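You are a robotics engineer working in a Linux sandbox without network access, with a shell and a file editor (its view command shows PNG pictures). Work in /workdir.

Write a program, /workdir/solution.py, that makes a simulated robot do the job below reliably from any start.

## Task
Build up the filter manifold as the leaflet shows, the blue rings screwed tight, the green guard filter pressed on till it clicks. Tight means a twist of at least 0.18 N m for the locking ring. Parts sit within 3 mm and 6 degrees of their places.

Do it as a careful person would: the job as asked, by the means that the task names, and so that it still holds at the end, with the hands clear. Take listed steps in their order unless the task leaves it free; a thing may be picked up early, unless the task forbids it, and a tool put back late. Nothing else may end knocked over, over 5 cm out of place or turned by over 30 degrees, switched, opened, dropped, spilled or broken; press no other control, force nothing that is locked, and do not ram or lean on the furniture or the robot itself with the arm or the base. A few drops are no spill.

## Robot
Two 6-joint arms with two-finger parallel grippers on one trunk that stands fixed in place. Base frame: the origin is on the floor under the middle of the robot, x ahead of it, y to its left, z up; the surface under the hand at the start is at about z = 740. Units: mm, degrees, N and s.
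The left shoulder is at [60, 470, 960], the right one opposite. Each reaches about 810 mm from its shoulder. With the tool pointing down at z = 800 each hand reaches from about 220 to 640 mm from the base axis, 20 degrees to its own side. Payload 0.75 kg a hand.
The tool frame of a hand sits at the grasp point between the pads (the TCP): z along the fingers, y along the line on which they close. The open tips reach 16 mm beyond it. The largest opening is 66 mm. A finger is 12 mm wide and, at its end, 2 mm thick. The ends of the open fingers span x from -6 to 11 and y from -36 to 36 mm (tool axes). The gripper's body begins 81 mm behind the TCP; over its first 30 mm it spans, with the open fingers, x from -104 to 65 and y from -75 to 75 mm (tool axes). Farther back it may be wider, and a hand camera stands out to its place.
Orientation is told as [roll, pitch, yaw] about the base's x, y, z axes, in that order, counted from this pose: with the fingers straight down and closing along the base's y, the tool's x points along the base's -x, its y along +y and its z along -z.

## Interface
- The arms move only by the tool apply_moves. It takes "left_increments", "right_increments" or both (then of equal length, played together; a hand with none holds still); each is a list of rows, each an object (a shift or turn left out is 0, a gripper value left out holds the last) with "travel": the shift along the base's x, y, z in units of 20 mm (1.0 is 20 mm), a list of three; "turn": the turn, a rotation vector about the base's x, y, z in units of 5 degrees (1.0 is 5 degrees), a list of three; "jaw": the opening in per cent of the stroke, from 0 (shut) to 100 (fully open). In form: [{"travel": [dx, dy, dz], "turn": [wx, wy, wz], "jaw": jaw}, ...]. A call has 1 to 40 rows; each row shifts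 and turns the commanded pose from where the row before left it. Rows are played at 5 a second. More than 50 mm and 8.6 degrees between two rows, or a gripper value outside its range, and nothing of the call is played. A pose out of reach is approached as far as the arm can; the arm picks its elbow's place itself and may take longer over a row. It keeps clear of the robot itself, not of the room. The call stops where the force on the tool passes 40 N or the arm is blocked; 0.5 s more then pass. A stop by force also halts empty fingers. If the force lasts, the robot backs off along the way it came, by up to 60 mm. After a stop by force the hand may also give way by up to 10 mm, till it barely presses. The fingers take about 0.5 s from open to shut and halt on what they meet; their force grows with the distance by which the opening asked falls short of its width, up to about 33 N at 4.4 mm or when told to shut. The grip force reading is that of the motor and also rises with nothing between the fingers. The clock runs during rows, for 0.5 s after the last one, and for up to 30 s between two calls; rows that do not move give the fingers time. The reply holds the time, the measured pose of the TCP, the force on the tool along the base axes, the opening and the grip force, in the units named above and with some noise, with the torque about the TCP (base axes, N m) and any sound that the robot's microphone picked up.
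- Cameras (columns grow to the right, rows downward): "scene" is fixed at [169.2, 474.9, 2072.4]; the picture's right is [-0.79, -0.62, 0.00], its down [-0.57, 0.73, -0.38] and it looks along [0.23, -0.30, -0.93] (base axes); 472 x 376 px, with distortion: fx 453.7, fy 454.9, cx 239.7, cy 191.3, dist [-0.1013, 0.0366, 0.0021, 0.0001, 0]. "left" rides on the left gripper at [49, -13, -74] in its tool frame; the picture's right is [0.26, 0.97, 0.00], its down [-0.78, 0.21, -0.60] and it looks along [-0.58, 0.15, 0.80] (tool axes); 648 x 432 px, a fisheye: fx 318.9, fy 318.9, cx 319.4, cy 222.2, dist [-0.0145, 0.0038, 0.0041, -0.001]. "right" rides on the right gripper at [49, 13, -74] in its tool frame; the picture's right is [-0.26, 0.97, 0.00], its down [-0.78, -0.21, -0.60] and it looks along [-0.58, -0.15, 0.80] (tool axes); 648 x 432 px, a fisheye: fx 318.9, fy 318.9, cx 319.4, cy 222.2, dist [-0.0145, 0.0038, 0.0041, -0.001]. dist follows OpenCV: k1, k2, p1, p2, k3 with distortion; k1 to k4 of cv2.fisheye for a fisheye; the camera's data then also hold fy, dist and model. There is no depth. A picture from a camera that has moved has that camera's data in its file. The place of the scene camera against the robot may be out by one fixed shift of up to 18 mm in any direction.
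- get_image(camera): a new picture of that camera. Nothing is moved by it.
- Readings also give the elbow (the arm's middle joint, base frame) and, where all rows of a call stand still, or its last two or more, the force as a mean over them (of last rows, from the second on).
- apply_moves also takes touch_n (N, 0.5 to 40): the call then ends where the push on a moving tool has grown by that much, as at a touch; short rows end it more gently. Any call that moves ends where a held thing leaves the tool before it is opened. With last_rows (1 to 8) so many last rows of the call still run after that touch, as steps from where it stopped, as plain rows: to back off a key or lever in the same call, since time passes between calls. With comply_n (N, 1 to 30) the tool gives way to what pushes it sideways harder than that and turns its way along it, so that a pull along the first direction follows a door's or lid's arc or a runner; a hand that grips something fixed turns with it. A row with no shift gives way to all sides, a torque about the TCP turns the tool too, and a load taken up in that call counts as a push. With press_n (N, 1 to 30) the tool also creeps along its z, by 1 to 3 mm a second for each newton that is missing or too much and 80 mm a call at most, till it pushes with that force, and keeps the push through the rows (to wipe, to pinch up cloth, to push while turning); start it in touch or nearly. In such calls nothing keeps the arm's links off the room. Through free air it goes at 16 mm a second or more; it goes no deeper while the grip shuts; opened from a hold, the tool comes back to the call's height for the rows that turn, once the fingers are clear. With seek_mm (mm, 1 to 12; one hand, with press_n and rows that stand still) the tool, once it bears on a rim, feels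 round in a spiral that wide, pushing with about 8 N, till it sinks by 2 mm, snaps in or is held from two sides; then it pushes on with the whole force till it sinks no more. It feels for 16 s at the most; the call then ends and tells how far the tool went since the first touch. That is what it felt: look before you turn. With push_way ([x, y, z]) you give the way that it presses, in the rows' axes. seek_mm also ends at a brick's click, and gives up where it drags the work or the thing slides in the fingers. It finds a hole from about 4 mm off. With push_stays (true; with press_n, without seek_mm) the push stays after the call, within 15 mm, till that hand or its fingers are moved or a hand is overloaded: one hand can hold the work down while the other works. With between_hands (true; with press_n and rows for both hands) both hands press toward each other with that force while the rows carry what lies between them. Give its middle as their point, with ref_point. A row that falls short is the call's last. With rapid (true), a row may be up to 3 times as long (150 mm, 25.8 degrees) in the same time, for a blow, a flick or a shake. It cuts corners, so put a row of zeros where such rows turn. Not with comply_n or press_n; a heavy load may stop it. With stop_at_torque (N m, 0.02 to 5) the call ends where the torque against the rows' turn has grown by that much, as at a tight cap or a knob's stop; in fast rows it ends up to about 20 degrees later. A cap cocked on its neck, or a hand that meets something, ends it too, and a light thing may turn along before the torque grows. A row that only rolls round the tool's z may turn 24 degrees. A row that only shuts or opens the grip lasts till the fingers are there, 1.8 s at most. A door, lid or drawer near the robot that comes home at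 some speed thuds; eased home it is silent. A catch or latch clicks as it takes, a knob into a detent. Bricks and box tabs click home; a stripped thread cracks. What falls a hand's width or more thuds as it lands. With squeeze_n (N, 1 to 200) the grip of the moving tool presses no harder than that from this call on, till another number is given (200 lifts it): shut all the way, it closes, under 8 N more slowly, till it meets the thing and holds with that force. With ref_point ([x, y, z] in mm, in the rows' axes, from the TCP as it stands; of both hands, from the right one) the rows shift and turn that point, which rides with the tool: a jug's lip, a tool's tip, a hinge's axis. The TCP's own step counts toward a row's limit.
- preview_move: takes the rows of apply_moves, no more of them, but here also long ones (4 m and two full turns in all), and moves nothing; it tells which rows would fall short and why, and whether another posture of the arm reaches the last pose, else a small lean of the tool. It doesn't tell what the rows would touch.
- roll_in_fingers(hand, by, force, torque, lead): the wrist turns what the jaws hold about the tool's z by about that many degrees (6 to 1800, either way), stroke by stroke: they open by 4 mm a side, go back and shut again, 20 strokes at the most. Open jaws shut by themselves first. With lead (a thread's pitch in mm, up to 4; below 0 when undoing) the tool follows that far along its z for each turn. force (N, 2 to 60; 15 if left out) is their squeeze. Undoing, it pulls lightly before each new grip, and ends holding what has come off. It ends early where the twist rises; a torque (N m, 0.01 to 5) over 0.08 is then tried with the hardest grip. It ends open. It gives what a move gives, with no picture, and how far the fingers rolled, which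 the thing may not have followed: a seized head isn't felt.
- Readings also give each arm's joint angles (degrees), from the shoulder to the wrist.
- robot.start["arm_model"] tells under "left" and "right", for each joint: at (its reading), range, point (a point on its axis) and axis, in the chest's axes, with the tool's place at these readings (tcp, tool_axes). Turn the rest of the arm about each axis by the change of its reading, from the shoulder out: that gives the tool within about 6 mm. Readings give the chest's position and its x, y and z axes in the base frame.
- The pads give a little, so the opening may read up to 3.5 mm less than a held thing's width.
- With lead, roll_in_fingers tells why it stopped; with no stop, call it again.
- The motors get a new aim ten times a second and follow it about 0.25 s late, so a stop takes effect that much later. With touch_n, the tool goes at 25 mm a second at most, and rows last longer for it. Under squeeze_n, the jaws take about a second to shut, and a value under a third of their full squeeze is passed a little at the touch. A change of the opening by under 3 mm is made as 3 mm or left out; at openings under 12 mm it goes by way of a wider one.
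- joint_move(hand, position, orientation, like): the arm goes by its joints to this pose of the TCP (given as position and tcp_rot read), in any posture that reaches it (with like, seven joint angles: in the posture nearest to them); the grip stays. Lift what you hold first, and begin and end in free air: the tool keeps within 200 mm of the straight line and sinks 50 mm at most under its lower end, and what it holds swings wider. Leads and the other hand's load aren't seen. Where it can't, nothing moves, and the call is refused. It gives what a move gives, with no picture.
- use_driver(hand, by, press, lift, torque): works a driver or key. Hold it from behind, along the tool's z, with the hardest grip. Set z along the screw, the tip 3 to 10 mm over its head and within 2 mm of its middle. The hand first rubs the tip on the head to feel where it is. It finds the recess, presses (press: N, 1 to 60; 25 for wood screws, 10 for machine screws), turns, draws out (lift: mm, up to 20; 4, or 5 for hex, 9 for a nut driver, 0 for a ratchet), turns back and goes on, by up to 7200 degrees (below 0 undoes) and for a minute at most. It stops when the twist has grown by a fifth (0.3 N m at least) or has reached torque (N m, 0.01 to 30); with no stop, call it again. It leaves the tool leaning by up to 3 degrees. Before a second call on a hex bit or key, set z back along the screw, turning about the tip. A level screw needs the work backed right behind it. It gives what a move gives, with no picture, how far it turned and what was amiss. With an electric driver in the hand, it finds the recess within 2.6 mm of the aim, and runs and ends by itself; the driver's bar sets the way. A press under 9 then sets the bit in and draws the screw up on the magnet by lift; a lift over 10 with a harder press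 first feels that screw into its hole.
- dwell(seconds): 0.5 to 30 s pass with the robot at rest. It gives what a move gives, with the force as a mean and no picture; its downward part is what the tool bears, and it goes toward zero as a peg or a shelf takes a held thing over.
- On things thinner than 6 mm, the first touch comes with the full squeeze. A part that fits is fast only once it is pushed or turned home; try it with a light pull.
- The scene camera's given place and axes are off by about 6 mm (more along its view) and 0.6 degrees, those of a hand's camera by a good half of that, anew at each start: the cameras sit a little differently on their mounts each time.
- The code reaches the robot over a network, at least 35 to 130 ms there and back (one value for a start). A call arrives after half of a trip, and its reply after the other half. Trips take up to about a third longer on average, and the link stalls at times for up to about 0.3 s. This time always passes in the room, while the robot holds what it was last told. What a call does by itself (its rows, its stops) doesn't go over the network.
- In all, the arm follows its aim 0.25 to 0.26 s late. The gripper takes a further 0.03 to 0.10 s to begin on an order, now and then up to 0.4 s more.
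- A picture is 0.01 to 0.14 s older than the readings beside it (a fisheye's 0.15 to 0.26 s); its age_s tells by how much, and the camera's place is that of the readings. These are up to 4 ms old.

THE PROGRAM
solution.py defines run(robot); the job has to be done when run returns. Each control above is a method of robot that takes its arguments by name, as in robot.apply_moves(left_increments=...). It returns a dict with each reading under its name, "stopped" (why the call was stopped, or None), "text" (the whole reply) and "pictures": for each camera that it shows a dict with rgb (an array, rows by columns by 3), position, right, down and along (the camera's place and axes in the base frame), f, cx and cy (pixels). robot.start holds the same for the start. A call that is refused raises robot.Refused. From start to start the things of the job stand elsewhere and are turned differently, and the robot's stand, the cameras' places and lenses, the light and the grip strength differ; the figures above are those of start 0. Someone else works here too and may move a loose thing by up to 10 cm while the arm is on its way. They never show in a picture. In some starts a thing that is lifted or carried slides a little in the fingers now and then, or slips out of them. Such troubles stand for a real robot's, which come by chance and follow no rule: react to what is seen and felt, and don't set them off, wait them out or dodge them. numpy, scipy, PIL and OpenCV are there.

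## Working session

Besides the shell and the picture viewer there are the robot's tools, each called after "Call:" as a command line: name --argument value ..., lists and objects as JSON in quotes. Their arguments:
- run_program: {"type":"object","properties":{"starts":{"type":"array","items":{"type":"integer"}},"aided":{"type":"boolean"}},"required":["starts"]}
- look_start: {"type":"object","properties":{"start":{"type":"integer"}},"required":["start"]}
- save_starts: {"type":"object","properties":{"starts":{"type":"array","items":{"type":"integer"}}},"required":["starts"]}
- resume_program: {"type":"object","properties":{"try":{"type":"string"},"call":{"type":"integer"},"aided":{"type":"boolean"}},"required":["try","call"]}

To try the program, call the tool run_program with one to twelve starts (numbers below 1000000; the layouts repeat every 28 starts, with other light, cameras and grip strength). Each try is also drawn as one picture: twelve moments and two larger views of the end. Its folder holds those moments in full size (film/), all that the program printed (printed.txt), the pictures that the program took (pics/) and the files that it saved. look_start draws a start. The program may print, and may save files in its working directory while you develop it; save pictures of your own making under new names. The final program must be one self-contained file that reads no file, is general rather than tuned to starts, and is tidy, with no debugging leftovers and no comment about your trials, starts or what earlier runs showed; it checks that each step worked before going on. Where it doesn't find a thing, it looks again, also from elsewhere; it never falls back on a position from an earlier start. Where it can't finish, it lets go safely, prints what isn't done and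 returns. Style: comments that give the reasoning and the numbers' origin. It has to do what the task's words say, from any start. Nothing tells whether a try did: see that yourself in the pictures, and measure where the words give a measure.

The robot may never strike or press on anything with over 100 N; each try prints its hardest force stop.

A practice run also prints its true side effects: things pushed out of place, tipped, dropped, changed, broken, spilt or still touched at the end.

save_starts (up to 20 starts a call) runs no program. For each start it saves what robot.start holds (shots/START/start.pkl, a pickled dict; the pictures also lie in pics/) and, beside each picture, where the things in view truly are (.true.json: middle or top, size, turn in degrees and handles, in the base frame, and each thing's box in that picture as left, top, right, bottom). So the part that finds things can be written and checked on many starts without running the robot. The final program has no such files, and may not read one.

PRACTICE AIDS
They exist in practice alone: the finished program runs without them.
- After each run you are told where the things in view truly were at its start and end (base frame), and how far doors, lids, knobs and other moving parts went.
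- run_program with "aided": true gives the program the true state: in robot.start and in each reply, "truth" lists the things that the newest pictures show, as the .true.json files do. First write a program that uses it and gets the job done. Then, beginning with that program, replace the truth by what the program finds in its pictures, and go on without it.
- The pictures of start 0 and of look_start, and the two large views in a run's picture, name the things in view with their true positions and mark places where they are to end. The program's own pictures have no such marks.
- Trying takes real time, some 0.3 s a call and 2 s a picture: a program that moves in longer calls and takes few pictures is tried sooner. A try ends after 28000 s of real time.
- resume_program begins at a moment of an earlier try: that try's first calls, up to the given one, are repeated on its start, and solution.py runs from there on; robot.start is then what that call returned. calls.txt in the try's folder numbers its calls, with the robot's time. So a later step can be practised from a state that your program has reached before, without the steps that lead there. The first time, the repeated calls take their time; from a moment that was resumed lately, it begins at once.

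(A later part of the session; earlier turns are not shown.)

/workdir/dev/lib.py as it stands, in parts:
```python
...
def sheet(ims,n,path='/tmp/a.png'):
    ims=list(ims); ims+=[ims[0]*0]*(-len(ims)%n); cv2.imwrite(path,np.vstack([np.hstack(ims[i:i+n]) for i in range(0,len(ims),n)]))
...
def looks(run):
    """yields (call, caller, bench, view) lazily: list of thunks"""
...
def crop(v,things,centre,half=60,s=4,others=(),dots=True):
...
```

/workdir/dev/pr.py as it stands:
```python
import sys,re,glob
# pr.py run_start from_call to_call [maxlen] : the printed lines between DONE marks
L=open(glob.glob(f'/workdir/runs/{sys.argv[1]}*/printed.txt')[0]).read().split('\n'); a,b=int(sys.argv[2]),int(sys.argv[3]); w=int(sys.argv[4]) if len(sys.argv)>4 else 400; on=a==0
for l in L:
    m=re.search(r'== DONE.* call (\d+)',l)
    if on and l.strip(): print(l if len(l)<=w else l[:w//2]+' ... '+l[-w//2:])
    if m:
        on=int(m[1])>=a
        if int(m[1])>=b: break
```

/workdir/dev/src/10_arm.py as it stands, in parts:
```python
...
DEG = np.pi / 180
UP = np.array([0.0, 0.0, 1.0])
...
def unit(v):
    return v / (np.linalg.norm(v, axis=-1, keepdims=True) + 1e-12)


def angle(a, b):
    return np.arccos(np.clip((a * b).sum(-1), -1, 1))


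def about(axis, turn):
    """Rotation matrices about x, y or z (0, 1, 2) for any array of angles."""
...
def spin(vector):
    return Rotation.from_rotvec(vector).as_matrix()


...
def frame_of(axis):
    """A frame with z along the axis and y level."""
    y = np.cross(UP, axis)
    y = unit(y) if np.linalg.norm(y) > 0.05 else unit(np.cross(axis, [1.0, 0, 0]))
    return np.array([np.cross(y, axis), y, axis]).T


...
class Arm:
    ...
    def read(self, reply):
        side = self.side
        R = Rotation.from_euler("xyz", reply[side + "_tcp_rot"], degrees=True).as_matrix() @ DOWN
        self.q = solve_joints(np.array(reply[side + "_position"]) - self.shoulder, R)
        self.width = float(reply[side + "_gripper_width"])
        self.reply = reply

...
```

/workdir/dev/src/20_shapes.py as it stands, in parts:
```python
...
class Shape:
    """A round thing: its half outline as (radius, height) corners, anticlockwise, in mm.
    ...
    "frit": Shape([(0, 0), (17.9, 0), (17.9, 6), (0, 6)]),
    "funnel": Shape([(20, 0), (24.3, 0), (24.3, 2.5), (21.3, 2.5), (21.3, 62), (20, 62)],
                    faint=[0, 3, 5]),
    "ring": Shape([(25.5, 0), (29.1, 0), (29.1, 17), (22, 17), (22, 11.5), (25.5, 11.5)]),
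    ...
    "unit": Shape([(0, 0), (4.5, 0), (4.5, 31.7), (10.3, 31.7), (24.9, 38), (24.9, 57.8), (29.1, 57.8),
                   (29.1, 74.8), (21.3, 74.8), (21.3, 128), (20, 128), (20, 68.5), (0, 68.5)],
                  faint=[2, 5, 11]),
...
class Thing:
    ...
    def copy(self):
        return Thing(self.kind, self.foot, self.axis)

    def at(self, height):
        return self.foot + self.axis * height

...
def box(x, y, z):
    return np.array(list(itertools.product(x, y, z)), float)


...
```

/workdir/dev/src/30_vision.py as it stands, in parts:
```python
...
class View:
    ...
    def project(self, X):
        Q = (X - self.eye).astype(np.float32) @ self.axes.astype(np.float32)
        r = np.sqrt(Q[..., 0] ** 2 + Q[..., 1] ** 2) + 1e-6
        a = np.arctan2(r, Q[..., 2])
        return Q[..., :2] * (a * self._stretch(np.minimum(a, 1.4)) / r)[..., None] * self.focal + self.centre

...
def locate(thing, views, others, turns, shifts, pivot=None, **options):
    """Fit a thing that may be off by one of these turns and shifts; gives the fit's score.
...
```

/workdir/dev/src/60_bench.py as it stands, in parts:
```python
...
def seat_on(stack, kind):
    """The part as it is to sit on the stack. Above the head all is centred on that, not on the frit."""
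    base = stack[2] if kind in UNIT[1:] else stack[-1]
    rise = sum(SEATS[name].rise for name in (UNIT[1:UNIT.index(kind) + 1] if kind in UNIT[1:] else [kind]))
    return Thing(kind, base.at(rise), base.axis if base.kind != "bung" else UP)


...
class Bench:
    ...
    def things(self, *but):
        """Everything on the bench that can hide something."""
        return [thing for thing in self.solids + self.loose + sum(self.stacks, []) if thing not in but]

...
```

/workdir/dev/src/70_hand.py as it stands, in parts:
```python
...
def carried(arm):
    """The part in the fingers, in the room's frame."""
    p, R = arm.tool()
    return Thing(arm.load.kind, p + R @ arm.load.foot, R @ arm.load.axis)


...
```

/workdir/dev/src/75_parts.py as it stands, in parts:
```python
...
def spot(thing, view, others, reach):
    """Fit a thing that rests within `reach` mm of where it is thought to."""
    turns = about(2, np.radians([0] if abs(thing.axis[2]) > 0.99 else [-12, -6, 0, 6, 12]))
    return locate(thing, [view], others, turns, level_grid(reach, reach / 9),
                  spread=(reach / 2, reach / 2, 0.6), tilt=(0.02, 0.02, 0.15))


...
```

View /tmp/a.png

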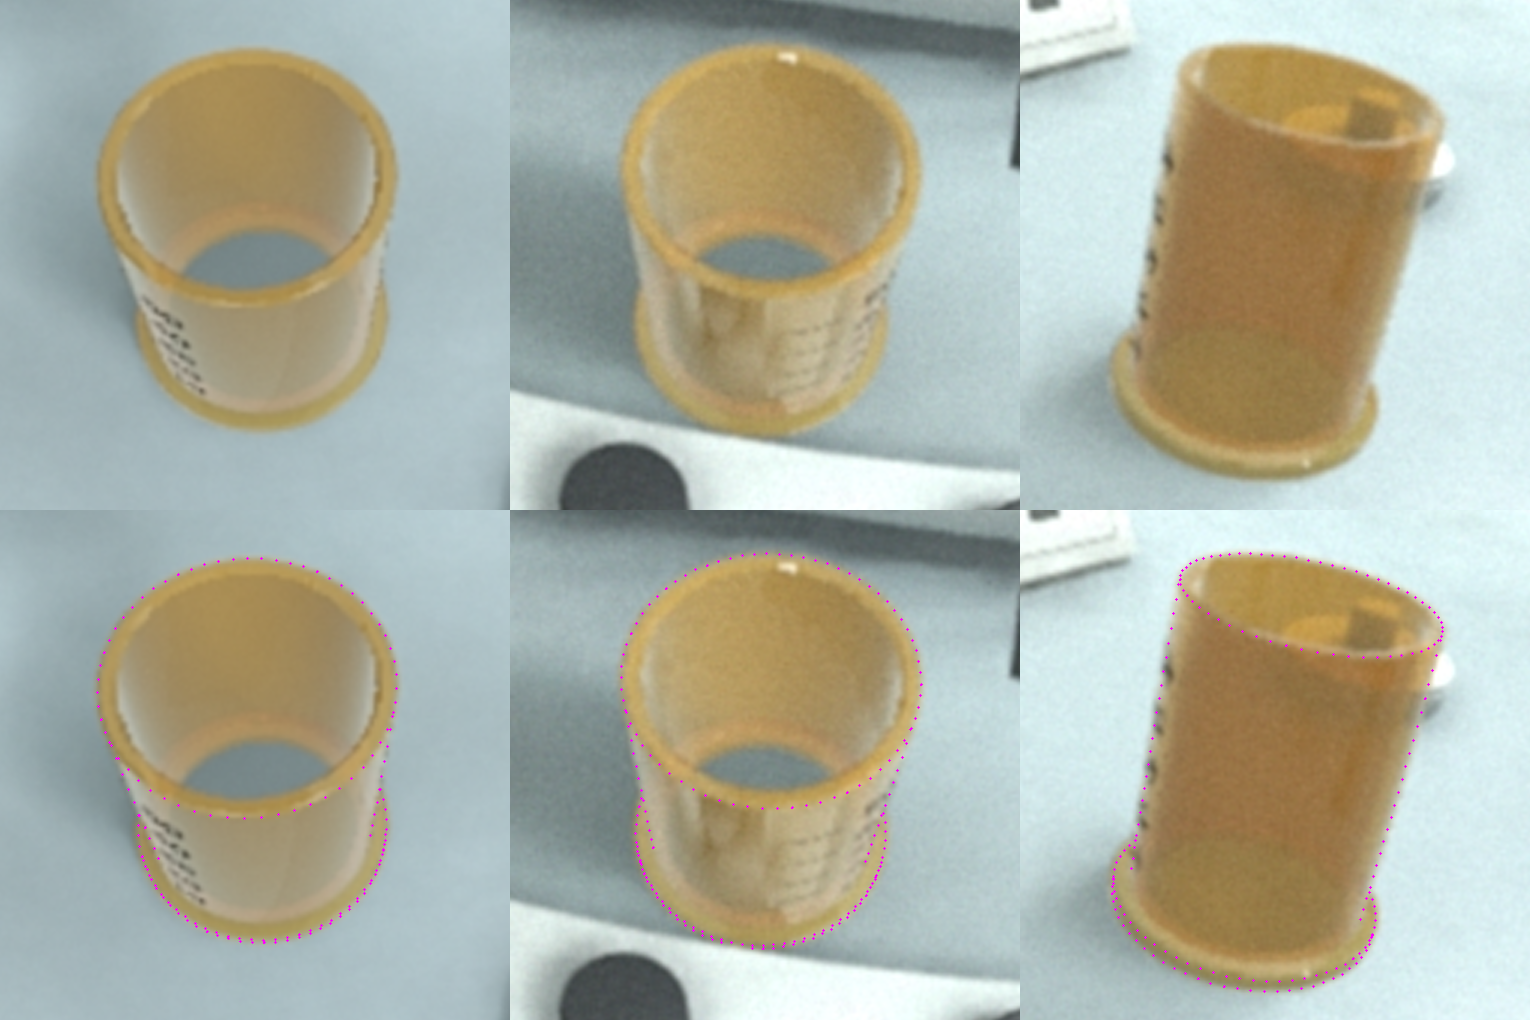

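```bash
cd /workdir/dev; cat > /tmp/f.py <<'EOF'
exec(open('/workdir/dev/lib.py').read())
L={n:g for n,c,_,g in looks('042_start33')}
ims=[]
for n in (593,595,629):
    B,arm,v=L[n](); s=min(B.stacks,key=lambda s:np.linalg.norm(s[0].foot[:2]-B.scene[:2]))
    print([(t.kind,t.foot,t.axis) for t in s])
    c=s[2].at(85)
    ims+=[crop(v,s,c,85,3,dots=False),crop(v,s[2:],c,85,3,B.things())]
sheet(ims[0::2]+ims[1::2],3)
EOF
python3 /tmp/f.py; python3 pr.py 042_start33 552 700 260 | head -50
```

```text
[('cup', array([391.58, 194.79, 740.71]), array([-0., -0.,  1.])), ('bung', array([392.15, 194.3 , 786.57]), array([-0., -0.,  1.])), ('head', array([391.03, 194.79, 784.8 ]), array([0.03, 0.  , 1.  ])), ('frit', array([392.32, 195.8 , 846.84]), array([-0.01, -0.01,  1.  ])), ('funnel', array([392.07, 194.98, 849.91]), array([0.05, 0.01, 1.  ]))]
[('cup', array([391.58, 194.79, 740.71]), array([-0., -0.,  1.])), ('bung', array([392.15, 194.3 , 786.57]), array([-0., -0.,  1.])), ('head', array([391.03, 194.79, 784.8 ]), array([0.03, 0.  , 1.  ])), ('frit', array([392.32, 195.8 , 846.84]), array([-0.01, -0.01,  1.  ])), ('funnel', array([391.28, 195.18, 849.59]), array([0.06, 0.  , 1.  ])), ('ring', array([392.08, 194.91, 846.84]), array([-0.  , -0.01,  1.  ]))]
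[('cup', array([391.58, 194.79, 740.71]), array([-0., -0.,  1.])), ('bung', array([392.15, 194.3 , 786.57]), array([-0., -0.,  1.])), ('head', array([391.03, 194.79, 784.8 ]), array([0.03, 0.  , 1.  ])), ('frit', array([392.32, 195.8 , 846.84]), array([-0.01, -0.01,  1.  ])), ('funnel', array([391.28, 195.18, 849.59]), array([0.06, 0.  , 1.  ])), ('ring', array([391.79, 194.61, 846.83]), array([ 0.01, -0.  ,  1.  ]))]
PLAN ring left [588.9 504.9 748.5] slant 7 cost 1.8 [391.6 194.8 740.7]
hover [-0.5  0.8 -0.2] deg 0.6 0.75
(-1.4 -2.0 10.3|-0)(-0.5 -1.0 4.4|-0)(-0.5 -0.8 1.3|-1)shut [ 0.1 -0.7  1.7] 58.00
inspect [-0.1 -0.1  1.2] deg 0.5 0.62 w 58.00
inspect [-0.4  0.   1.3] deg 0.1 0.68 w 58.00
 sight head [ 0.6 -0.1  0.3] deg 1.4 0.53 80 sight frit [-0.5 -0.6 -0.2] deg 1.1 0.48 19 sight funnel [-0.4 -0.   0.2] deg 2.7 0.57 125
(-0.3 0.2 23.5|-1)(-0.7 -1.2 5.7|-0)(0.1 0.5 3.4|-0)(-0.6 0.5 0.8|-0)(-0.2 0.5 0.7|-0) >(-0.2 0.5 8.2|-0)(0.6 0.2 5.0|2)(2.3 -0.6 4.7|6)inspect [-0.3 -0.2  1. ] deg 2.2 0.68 w 58.00
trying again: the ring did not go home
PLAN ring left [ 3.  -0.2 13.5] slant 7 cost 0.9 level 0 [391.6 194.8 740.7]
inspect [-0.7  0.1  1. ] deg 0.4 0.68 w 58.00
 sight head [ 0.  -0.1  0.1] deg 1.6 0.56 63 sight frit [0. 0. 0.] deg 1.1 0.00 0 sight funnel [ 0.2 -0.   0. ] deg 2.8 0.54 123
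(-1.2 1.0 23.4|-0)(-1.1 -0.1 9.3|-0)(0.1 -0.3 4.1|-1)(-0.6 -0.3 0.5|-0) >(-0.6 -0.3 8.0|-0)(-0.2 -0.5 2.9|-1)(-0.1 -0.6 0.1|0) >(- ... 0.4 32.1|-1)(-0.3 -0.0 23.8|-1)(-0.5 -0.5 14.5|-0)(-1.0 -0.6 5.3|0)(-0.3 0.7 1.1|1)(-0.1 0.7 1.0|3) >end [ 0.1  0.7 -0.6] {'None'}
 sight head [-0.2 -0.   0.7] deg 1.9 0.48 23 sight frit [0. 0. 0.] deg 1.1 0.00 0 sight funnel [-0.8  0.2 -0.3] deg 3.4 0.35 115
PLACED ring [-0.9  0.1 -0.7] deg 1.8 0.70 133 1
== DONE carry_on call 593 t 884.0 cpu 80
STROKES left slant 8 120.00 5.48
hover [-0.2 -0.3 -0. ] deg 0.8 0.75
(-0.8 -0.8 13.2|0)(-0.9 -1.0 2.7|-1)(0.4 -0.2 0.6|-0) stroke [0.8 0.3 1.1] 57.20 [0.4 1.5 0.4] [-4.9  2.5 11.1] [-0.13 -0.54 0.10]
 stroke [-2.2  1.1 -2. ] 58.30 [ 0.5  2.8 -4.2] [-3.7  3.4  8.5] [-0.12 -0.58 -0.02]
 stroke [-2.2 -0.4 -4.2] 58.00 [ 1.4  4.2 -4.8] [-2.9  2.9  7.2] [-0.15 -0.61 0.02]
 stroke [-1.6 -0.4 -5.2] 57.20 [ 1.2  4.2 -5.4] [-2.   1.7  5.3] [-0.17 -0.68 0.02]
 stroke [-2.  -0.5 -4.5] 57.60 [ 1.   5.2 -5.1] [-2.6  1.6  6.2] [-0.13 -0.67 0.00]
 stroke [-1.7 -0.1 -3.4] 58.00 [ 2.   4.2 -3.9] [-3.8  4.5  9.1] [-0.14 -0.58 0.07]
GONE 0.64 0.68 0.64 [392.5 195.4 843.1] [390.5 192.  846.9]
hover [-0.3 -0.2 -0. ] deg 0.1 0.71
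(-2.0 -1.6 12.4|-0)(0.3 -0.3 3.8|-0)(0.6 0.2 1.7|-3)(-0.4 -0.1 -0.2|-0) stroke [0.1 0.5 0.3] 57.60 [0.3 3.4 0.3] [-5.1  4.  10.5] [-0.20 -0.55 0.21]
 stroke [-2.6 -0.1 -2.7] 57.20 [ 1.1  4.4 -2.9] [-5.7  5.2 11.3] [-0.05 -0.52 0.05]
 stroke [-3.1 -0.1 -2.9] 58.00 [ 0.9  4.5 -3. ] [-4.   3.9  9.8] [-0.02 -0.57 0.08]
GONE 0.55 0.67 0.61 [393.  195.9 842.9] [390.7 192.8 846.6]
hover [-0.  0.  0.] deg 0.9 0.72
(-0.2 -1.4 13.3|-1)(-0.1 -0.5 2.9|-0)(0.2 0.3 1.2|-2) stroke [0.4 1.5 1.5] 58.00 [0.7 2.  1.6] [-6.4  3.4 14. ] [-0.07 -0.50 0.09]
 stroke [-1.9  0.7 -2.5] 57.20 [ 1.7  3.3 -3.1] [-4.2  4.5 11.9] [-0.04 -0.56 0.04]
 stroke [-2.7  0.4 -4.1] 58.00 [ 0.5  4.3 -5. ] [-4.4  3.8  7. ] [-0.04 -0.59 0.06]
GONE 0.57 0.69 0.59 [392.8 196.2 842.7] [391.1 192.5 846.4]
hover [-0.6 -0.2  0.1] deg 0.6 0.67
(2.1 -0.4 14.0|-1)(0.3 -1.0 3.2|-1)(-0.8 -0.7 0.1|-1) stroke [-0.6  0.2  0.5] 58.00 [0.  3.1 0.7] [-4.4  3.3 14.3] [0.01 -0.55 0.04]
 stroke [-0.5  0.2 -2.7] 57.60 [ 2.1  3.  -2.3] [-2.2  2.3  9.8] [-0.15 -0.68 0.04]
 stroke [-2.9 -1.1 -5. ] 57.20 [ 1.1  5.3 -4.9] [-2.9  2.7  6.1] [-0.04 -0.57 0.05]
GONE 0.35 0.71 0.65 [392.7 195.8 843.3] [390.6 191.9 846.8]
trying again: the ring did not take on its thread
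STROKES left slant 7 120.00 5.92
hover [-0.5  0.  -0. ] deg 0.4 0.68
(-0.6 -1.2 12.6|0)(-0.9 -0.9 2.1|-2)(-0.3 -0.2 0.8|-0) stroke [0.6 0.4 0.8] 58.00 [0.5 2.5 0.9] [-4.9  2.9 13.2] [-0.17 -0.43 0.14]
 stroke [-2.   0.  -2.7] 58.00 [ 1.3  4.2 -3.3] [-5.4  4.6  9.7] [-0.08 -0.52 0.05]
 stroke [-1.3 -0.1 -3.8] 56.90 [ 1.3  4.4 -3.5] [-4.2  4.4 10.3] [-0.10 -0.53 0.03]
 stroke [-0.7  0.5 -3.1] 58.00 [ 0.5  3.8 -3.4] [-5.2  4.7 11. ] [0.06 -0.47 0.01]
 stroke [-2.2 -0.2 -3. ] 58.00 [ 1.1  4.6 -2.9] [-3.5  4.   8.8] [-0.16 -0.62 0.05]
 stroke [-1.6  0.1 -4. ] 57.20 [ 1.8  4.2 -3.4] [-2.5  3.2  7.6] [-0.14 -0.68 0.05]
GONE 0.88 0.70 0.63 [392.8 195.8 842.6] [390.9 192.8 846.7]
hover [-0.4 -0.   0.2] deg 0.5 0.69
```

View /tmp/a.png

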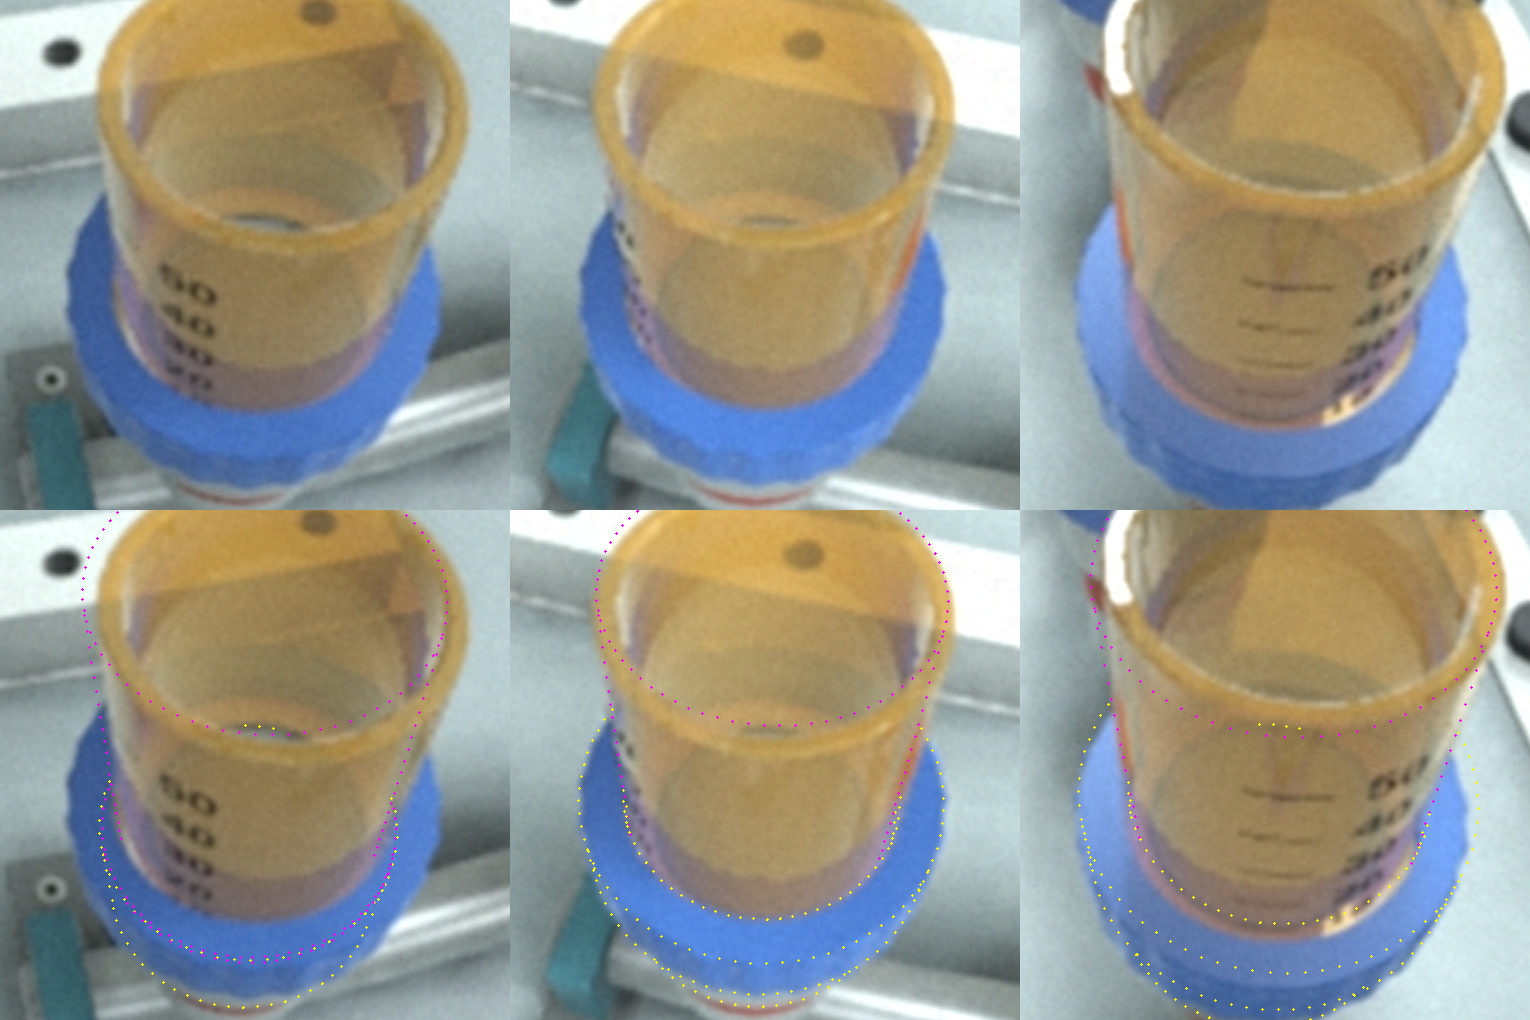

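```bash
cd /workdir/dev; cat > /tmp/f.py <<'EOF'
exec(open('/workdir/dev/lib.py').read())
data=[]
for k in (30,33,36,39,40,47):
    for n,c,D,g in looks(f'042_start{k}'):
        if c=='reach_for' and n<600 and any(t[0]=='funnel' and np.linalg.norm(t[1][:2]-D['scene'][:2])<35 for t in D['loose']):
            B,arm,v=g(); t=min(B.loose,key=lambda t:np.linalg.norm(t.middle-B.scene))
            if t.kind!='funnel': continue
            s=spot(t,v,B.things(t),9); data.append((v,t,B.things(t))); print(k,n,'%.2f'%s,t.axis,end=';')
print(len(data))
# radial profile of gradient across the top rim, in the rim's plane
prof=[]
rs=np.arange(16,24,.1)
for zt in (61,61.5,62):
  P=np.zeros((4,len(rs)))
  for v,t,o in data:
    F=frame_of(t.axis); e=(v.eye-t.at(62))@F; a0=np.arctan2(e[1],e[0])
    if angle(unit(e),UP)>55*DEG: continue
    for j,(lo,hi) in enumerate(((-30,30),(60,120),(150,210),(240,300))):
        a=a0+np.radians(np.arange(lo,hi,3)); X=t.at(zt)+(rs[:,None,None]*np.stack([np.cos(a),np.sin(a),0*a],-1))@F.T
        col=cv2.remap(v.smooth,v.project(X).astype(np.float32),None,cv2.INTER_CUBIC).astype(float)
        P[j]+=np.linalg.norm(np.gradient(cv2.GaussianBlur(col,(1,5),1),axis=0),axis=2).mean(1)
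  for j in range(4):
    p=P[j]; i=np.flatnonzero((p[1:-1]>p[2:])&(p[1:-1]>p[:-2]))+1; print(zt,j,[(round(rs[x],1),round(p[x])) for x in i if p[x]>.25*p.max()])
EOF
python3 /tmp/f.py
```

```text
30 54 0.68 [-0.01 -0.    1.  ];30 415 0.77 [-0.01 -0.    1.  ];30 438 0.69 [0. 0. 1.];30 464 0.69 [0. 0. 1.];33 348 0.82 [-0.01 -0.    1.  ];33 375 0.75 [-0.  0.  1.];33 402 0.68 [ 0.01 -0.    1.  ];36 429 0.78 [-0.01 -0.    1.  ];36 460 0.67 [-0.   -0.01  1.  ];36 489 0.78 [0.   0.01 1.  ];36 512 0.72 [0. 0. 1.];39 417 0.83 [-0.01  0.    1.  ];39 449 0.76 [-0.    0.01  1.  ];39 473 0.77 [-0.01  0.    1.  ];40 53 0.80 [-0.01 -0.    1.  ];40 399 0.85 [-0.  0.  1.];40 427 0.68 [-0.01 -0.    1.  ];40 470 0.67 [-0.01 -0.01  1.  ];47 53 0.69 [-0.01 -0.01  1.  ];47 410 0.82 [-0.01 -0.    1.  ];47 436 0.79 [-0.01 -0.    1.  ];47 470 0.64 [-0. -0.  1.];22
61 0 [(np.float64(18.1), 47), (np.float64(20.7), 33)]
61 1 [(np.float64(17.2), 28), (np.float64(18.5), 59), (np.float64(21.5), 94)]
61 2 [(np.float64(18.9), 27), (np.float64(22.1), 60)]
61 3 [(np.float64(17.3), 23), (np.float64(18.5), 50), (np.float64(21.6), 76)]
61.5 0 [(np.float64(18.3), 49), (np.float64(21.0), 37)]
61.5 1 [(np.float64(17.2), 27), (np.float64(18.5), 61), (np.float64(19.4), 34), (np.float64(21.4), 96)]
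61.5 2 [(np.float64(18.6), 27), (np.float64(21.7), 64)]
61.5 3 [(np.float64(17.2), 23), (np.float64(18.5), 53), (np.float64(21.5), 77)]
62 0 [(np.float64(18.5), 49), (np.float64(21.2), 39)]
62 1 [(np.float64(17.2), 27), (np.float64(18.4), 61), (np.float64(19.4), 35), (np.float64(21.4), 94)]
62 2 [(np.float64(18.2), 28), (np.float64(21.3), 65)]
62 3 [(np.float64(17.3), 23), (np.float64(18.5), 53), (np.float64(21.4), 76)]
```

```bash
cd /workdir/dev; python3 - <<'EOF'
p='src/20_shapes.py'; s=open(p).read()
s=s.replace('''    "funnel": Shape([(20, 0), (24.3, 0), (24.3, 2.5), (21.3, 2.5), (21.3, 62), (20, 62)],
                    faint=[0, 3, 5]),''','''    "funnel": Shape([(18.5, 0), (24.3, 0), (24.3, 2.5), (21.3, 2.5), (21.3, 62), (18.5, 62)], faint=[0, 3]),''')
s=s.replace("(21.3, 128), (20, 128), (20, 68.5), (0, 68.5)]","(21.3, 128), (18.5, 128), (18.5, 68.5), (0, 68.5)]")
open(p,'w').write(s)
EOF
cat > /tmp/f.py <<'EOF'
exec(open('/workdir/dev/lib.py').read())
np.set_printoptions(precision=1)
SM=spin([(0,0,0)]+[tilt*about(2,h)[:,0] for tilt in np.radians([3.5]) for h in np.radians(range(0,360,60))])
ims=[]
for k in (30,33,36,39,40,47):
    prev=None
    for n,c,D,g in looks(f'042_start{k}'):
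        if D['scene'] is None: continue
        st=min(D['stacks'],key=lambda s:np.linalg.norm(s[0][1][:2]-D['scene'][:2])); loads=[a['load'][0] for a in D['arms'] if a['load']]
        if np.linalg.norm(st[0][1][:2]-D['scene'][:2])>10: continue
        what='over' if c=='inspect' and loads==['ring'] and st[-1][0]=='funnel' else 'fplaced' if c=='mount' and st[-1][0]=='frit' else 'rplaced' if c=='mount' and st[-1][0]=='funnel' else None
        if not what: continue
        B,arm,v=g(); s=min(B.stacks,key=lambda s:np.linalg.norm(s[0].foot[:2]-B.scene[:2]))
        f=s[4].copy() if len(s)>4 else seat_on(s,'funnel'); hide=[carried(arm)] if arm.load else [seat_on(s,'ring')] if what=='rplaced' else []
        f0=f.copy(); o=B.things(*s[4:])+hide
        locate(f,[v],o,SM,box(np.arange(-3,3.1,1),np.arange(-3,3.1,1),(0,1.5)),f.foot,spread=(2,2,.7),tilt=.04)
        print(k,n,what,'top-cup',f.at(62)-s[0].at(172),'moved',f.at(62)-f0.at(62),'tilt',f.axis[:2]/DEG,'head',s[2].axis[:2]/DEG,'%.2f'%f.score,f.seen)
        if what=='over' and k in(30,33) and len(ims)<12: ims.append(crop(v,[f]+hide,f.at(62),100,1.9,o))
sheet(ims,4)
EOF
python3 /tmp/f.py | head -75
```

```text
30 435 fplaced top-cup [-0.3 -1.1  0.3] moved [-2.1 -0.9  1. ] tilt [-0.   0.2] head [ 1.2 -0.4] 0.78 244
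30 462 fplaced top-cup [-0.2  1.1  0.2] moved [-1.6  2.3  0.8] tilt [-0.1 -0. ] head [ 0.7 -0.6] 0.71 254
30 497 fplaced top-cup [0.3 0.4 0.4] moved [-0.1  0.5  1.1] tilt [ 0.3 -0.5] head [ 0.7 -0.4] 0.66 247
30 509 over top-cup [ 0.  -0.4  1. ] moved [-0.3 -0.4  0.5] tilt [ 0.5 -1.5] head [ 0.4 -0.7] 0.74 158
30 524 over top-cup [ 0.5 -0.5  0.2] moved [ 0.5 -0.1 -0.8] tilt [ 0.8 -1.7] head [-0.6 -0.1] 0.70 161
30 526 over top-cup [ 0.1 -0.6  0.9] moved [ 0.  -0.2 -0.1] tilt [ 0.6 -1.5] head [-0.6 -0.1] 0.72 135
30 537 over top-cup [-0.2 -0.1  0.6] moved [-0.2  0.4 -0.5] tilt [ 0.2 -0.8] head [-1.6  0.1] 0.75 185
30 539 over top-cup [-0.1 -0.4  0.6] moved [-0.2  0.2 -0.6] tilt [ 0.3 -1.2] head [-1.6  0.1] 0.69 160
30 551 over top-cup [-0.4 -0.1  0.4] moved [-0.3  0.  -0.4] tilt [ 0.2 -0.9] head [-1.6  0.1] 0.79 186
30 573 over top-cup [ 0.2 -0.3  0.7] moved [ 0.3 -0.1 -0.1] tilt [ 0.1 -1. ] head [-1.6  0.1] 0.79 162
30 594 rplaced top-cup [0.8 1.2 0.3] moved [ 0.6  1.4 -0.5] tilt [0.5 0.1] head [-1.7  0.2] 0.82 182
30 695 over top-cup [-1.8  0.9 -0.7] moved [-1.4 -0.3 -1. ] tilt [-0.7 -0.2] head [0.9 0.2] 0.74 116
30 714 rplaced top-cup [0.6 1.4 0. ] moved [ 0.7 -0.2 -0.7] tilt [1.9 1.1] head [0.9 0.2] 0.52 198
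30 922 over top-cup [-1.8  1.2 -2.8] moved [-3.4  1.8 -1.3] tilt [-1.2 -0.3] head [ 1.3 -0.6] 0.82 82
30 934 over top-cup [-1.3  1.7 -0.1] moved [-3.   2.2  1.3] tilt [0.4 0.5] head [ 1.3 -0.6] 0.77 168
30 936 over top-cup [-1.1  1.2 -0.1] moved [-2.8  1.7  1.3] tilt [0.1 0.5] head [ 1.3 -0.6] 0.80 157
30 949 over top-cup [-0.4  1.  -0.7] moved [-2.8  1.3  1.2] tilt [0.2 0.3] head [ 1.3 -0.6] 0.79 168
30 951 over top-cup [-0.4  1.6 -0.6] moved [-2.7  1.8  1.4] tilt [0.8 0. ] head [ 1.3 -0.6] 0.73 145
30 963 over top-cup [ 1.   0.6 -0.6] moved [-2.9  0.8  2.8] tilt [-1.1  0.1] head [ 1.3 -0.6] 0.78 130
30 985 over top-cup [ 1.5  0.6 -0.7] moved [-2.5  0.8  2.7] tilt [-0.3  1.1] head [ 1.3 -0.6] 0.71 163
30 1011 rplaced top-cup [ 2.2 -0.1 -0.2] moved [-0.1 -0.2  1.5] tilt [ 0.9 -0. ] head [ 1.3 -0.6] 0.68 181
33 372 fplaced top-cup [ 1.5  0.8 -0.4] moved [-0.5  0.6  0. ] tilt [-0.2 -0.4] head [ 0.6 -0.1] 0.75 204
33 400 fplaced top-cup [ 0.7 -0.2  0.7] moved [ 0.6 -0.5  2.5] tilt [ 1.2 -0.7] head [-0.7  0.2] 0.77 210
33 422 fplaced top-cup [ 1.3  1.  -1.1] moved [-2.  -0.2 -0.8] tilt [-0.2  1.2] head [2.  0.5] 0.58 253
33 433 over top-cup [ 0.8 -0.4  0.9] moved [ 0.2 -0.3 -0.1] tilt [ 1.  -0.6] head [-0.8 -0.2] 0.79 188
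33 451 rplaced top-cup [0.7 0.7 0.5] moved [-0.2  1.2 -0.3] tilt [ 0.6 -0.1] head [-1.2 -0.6] 0.81 183
33 562 over top-cup [0.4 0.2 0.3] moved [-2.1 -0.6  1.4] tilt [ 0.1 -0.7] head [1.7 0. ] 0.71 153
33 573 over top-cup [ 0.3  0.1 -0.4] moved [-2.8 -0.9  0.5] tilt [ 0.2 -0.9] head [1.4 0.1] 0.69 158
33 575 over top-cup [ 0.7 -0.2  0.6] moved [-2.3 -1.1  1.5] tilt [ 0.2 -0.4] head [1.4 0.1] 0.68 161
33 593 rplaced top-cup [-0.2 -0.2 -0.5] moved [-3.7 -1.1  0.4] tilt [-0.3  0.6] head [1.6 0. ] 0.73 183
33 1416 over top-cup [ 1.8  1.4 -0.4] moved [ 0.2  0.5 -0.1] tilt [ 0.4 -0.2] head [ 1. -0.] 0.69 169
33 1434 rplaced top-cup [-0.   1.5  0.2] moved [-1.8  0.2  0.6] tilt [ 0.6 -0.4] head [-0.3  0.9] 0.77 183
36 458 fplaced top-cup [-0.8  0.5 -0. ] moved [ 0.9 -0.1  0.7] tilt [0.  0.1] head [-0.7  0.2] 0.76 210
36 487 fplaced top-cup [ 0.9 -0.5  0.6] moved [-0.9 -0.3  1.8] tilt [0.3 0.1] head [ 0.1 -0.2] 0.70 228
36 538 fplaced top-cup [ 0.5 -0.5  0.7] moved [ 1.4 -1.2  1.5] tilt [ 0.6 -0.4] head [-1.3  0.9] 0.72 228
36 548 over top-cup [ 0.7 -0.9  1.2] moved [ 0.5 -0.5  0.4] tilt [ 0.9 -0.6] head [ 0.  -0.2] 0.76 167
36 566 rplaced top-cup [-1.   0.9  0.6] moved [-1.6  1.8 -0.7] tilt [ 0.4 -0.2] head [-0.2 -0.5] 0.84 180
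36 692 over top-cup [-0.2  1.1  1.9] moved [0.6 0.6 1.9] tilt [0.6 0.3] head [-0.5  1.1] 0.73 162
36 708 rplaced top-cup [-1.8  0.1  0.9] moved [-1.6 -0.6 -0.1] tilt [-0.1  0.2] head [0.2 1. ] 0.80 161
36 810 over top-cup [2.3 0.4 0.9] moved [ 1.7  1.1 -0.1] tilt [-0.  -0.1] head [0.6 0.4] 0.79 156
36 830 rplaced top-cup [ 0.9 -0.4  0.7] moved [-0.8 -0.5 -0.6] tilt [-0.2 -0.2] head [0.2 0.5] 0.86 172
39 446 fplaced top-cup [1.3 4.2 0.5] moved [0.8 1.1 1.3] tilt [-0.9 -0.4] head [0.3 0.3] 0.76 204
39 470 fplaced top-cup [1.  0.2 0.3] moved [-0.2  1.1  0.9] tilt [ 0.6 -0.1] head [ 0.5 -0.6] 0.83 254
39 500 fplaced top-cup [-0.6 -0.4 -1.9] moved [-1.2 -1.8 -0.5] tilt [ 0.1 -0.3] head [ 1.1 -0.8] 0.74 219
39 511 over top-cup [1.4 0.1 1. ] moved [ 0.6 -0.3  0.5] tilt [ 1.1 -0. ] head [ 0.8 -0.3] 0.80 182
39 531 rplaced top-cup [1.7 1.4 0.5] moved [ 0.3  1.4 -0.5] tilt [0.3 0.1] head [ 0.1 -0.7] 0.86 184
39 650 over top-cup [ 1.9  0.4 -0.6] moved [2.6 0.9 1.2] tilt [-0.1 -0.2] head [ 1.1 -0.8] 0.68 156
39 669 rplaced top-cup [-0.1  2.2 -0. ] moved [0.  2.5 1.7] tilt [0. 0.] head [ 1.7 -0.6] 0.84 182
40 424 fplaced top-cup [ 0.5 -0.5 -0. ] moved [-2.5  0.1  1.3] tilt [ 0.5 -0.3] head [1.5 0. ] 0.81 236
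40 468 fplaced top-cup [-2.3  1.8  0.6] moved [-2.2  1.7  0.4] tilt [-0.2 -0.2] head [ 1.1 -0.5] 0.71 222
40 509 fplaced top-cup [ 1.4 -0.2  0.5] moved [-0.5  0.9  1.3] tilt [ 0.1 -0.1] head [ 0.9 -0.1] 0.63 274
40 525 over top-cup [ 0.3 -0.4 -0. ] moved [-0.1 -0.  -0.1] tilt [ 0.4 -0.5] head [ 0.5 -0. ] 0.80 183
40 545 rplaced top-cup [-0.1 -0.1 -0.1] moved [-0.4  0.3 -0.1] tilt [0.4 0. ] head [-0.5 -0.2] 0.84 185
40 783 over top-cup [ 1.5 -0.6  2.9] moved [-0.4 -0.   2.7] tilt [-0.8  0.8] head [ 0.7 -1.6] 0.75 146
40 801 rplaced top-cup [-0.4  0.5 -0.7] moved [-2.7  0.7 -0.9] tilt [ 0.3 -0. ] head [ 0.3 -1.6] 0.85 176
40 1283 over top-cup [-2.3  2.5  0.6] moved [-0.1  0.8  0.1] tilt [-0.1  0.1] head [1.2 0. ] 0.81 107
40 1299 over top-cup [-3.   1.5  1.5] moved [-0.7 -1.   0.9] tilt [-0.9  0.1] head [1.2 0. ] 0.77 128
40 1301 over top-cup [-2.8  2.2  0.8] moved [-0.5 -0.3  0.2] tilt [-0.3 -0.3] head [1.2 0. ] 0.79 116
40 1313 over top-cup [-3.   1.5  1.2] moved [-0.2 -0.7  0.2] tilt [ 0.2 -0.2] head [1.2 0. ] 0.80 116
40 1315 over top-cup [-2.8  1.2  0.1] moved [ 0.  -1.  -0.9] tilt [-0.3 -0.2] head [1.2 0. ] 0.75 119
40 1338 rplaced top-cup [-3.2  0.5  0.7] moved [-0.2 -0.7  0.2] tilt [-0.1 -0.1] head [1.2 0. ] 0.77 198
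47 434 fplaced top-cup [-0.1 -2.   0.1] moved [-1.3 -2.7  1.3] tilt [0.4 0.5] head [1.3 0.7] 0.81 236
47 467 fplaced top-cup [-0.1 -1.5  0.2] moved [-0.9 -1.5  0.8] tilt [ 0.1 -0.2] head [ 1.1 -0. ] 0.73 220
47 506 fplaced top-cup [ 1.4 -1.   0.3] moved [-0.6  1.2  1.1] tilt [ 0.8 -0.7] head [ 1.  -0.7] 0.64 266
47 517 over top-cup [ 1.2 -1.1  0.9] moved [-0.1 -0.2  0.3] tilt [ 0.8 -0.8] head [ 0.6 -0.6] 0.71 165
47 536 rplaced top-cup [ 0.3 -0.1  0.4] moved [-0.9  1.1 -0.4] tilt [ 0.5 -0.2] head [ 0.5 -1.2] 0.77 180
47 641 over top-cup [-0.7 -0.4  1.4] moved [-0.3  1.5  0.7] tilt [ 0.6 -1.1] head [ 1.6 -0.2] 0.73 182
47 660 rplaced top-cup [-1.6  1.2  0.4] moved [-0.9  2.3 -0.3] tilt [ 0.4 -0.3] head [ 0.7 -0.1] 0.73 182
47 806 over top-cup [-0.  -1.4 -0.5] moved [-3.  -1.5  2.9] tilt [0.1 1. ] head [2.  0.8] 0.76 154
47 830 rplaced top-cup [ 0.7  0.4 -0.3] moved [-2.   0.5  1.8] tilt [-0.7  0.8] head [2.  0.8] 0.53 207
```

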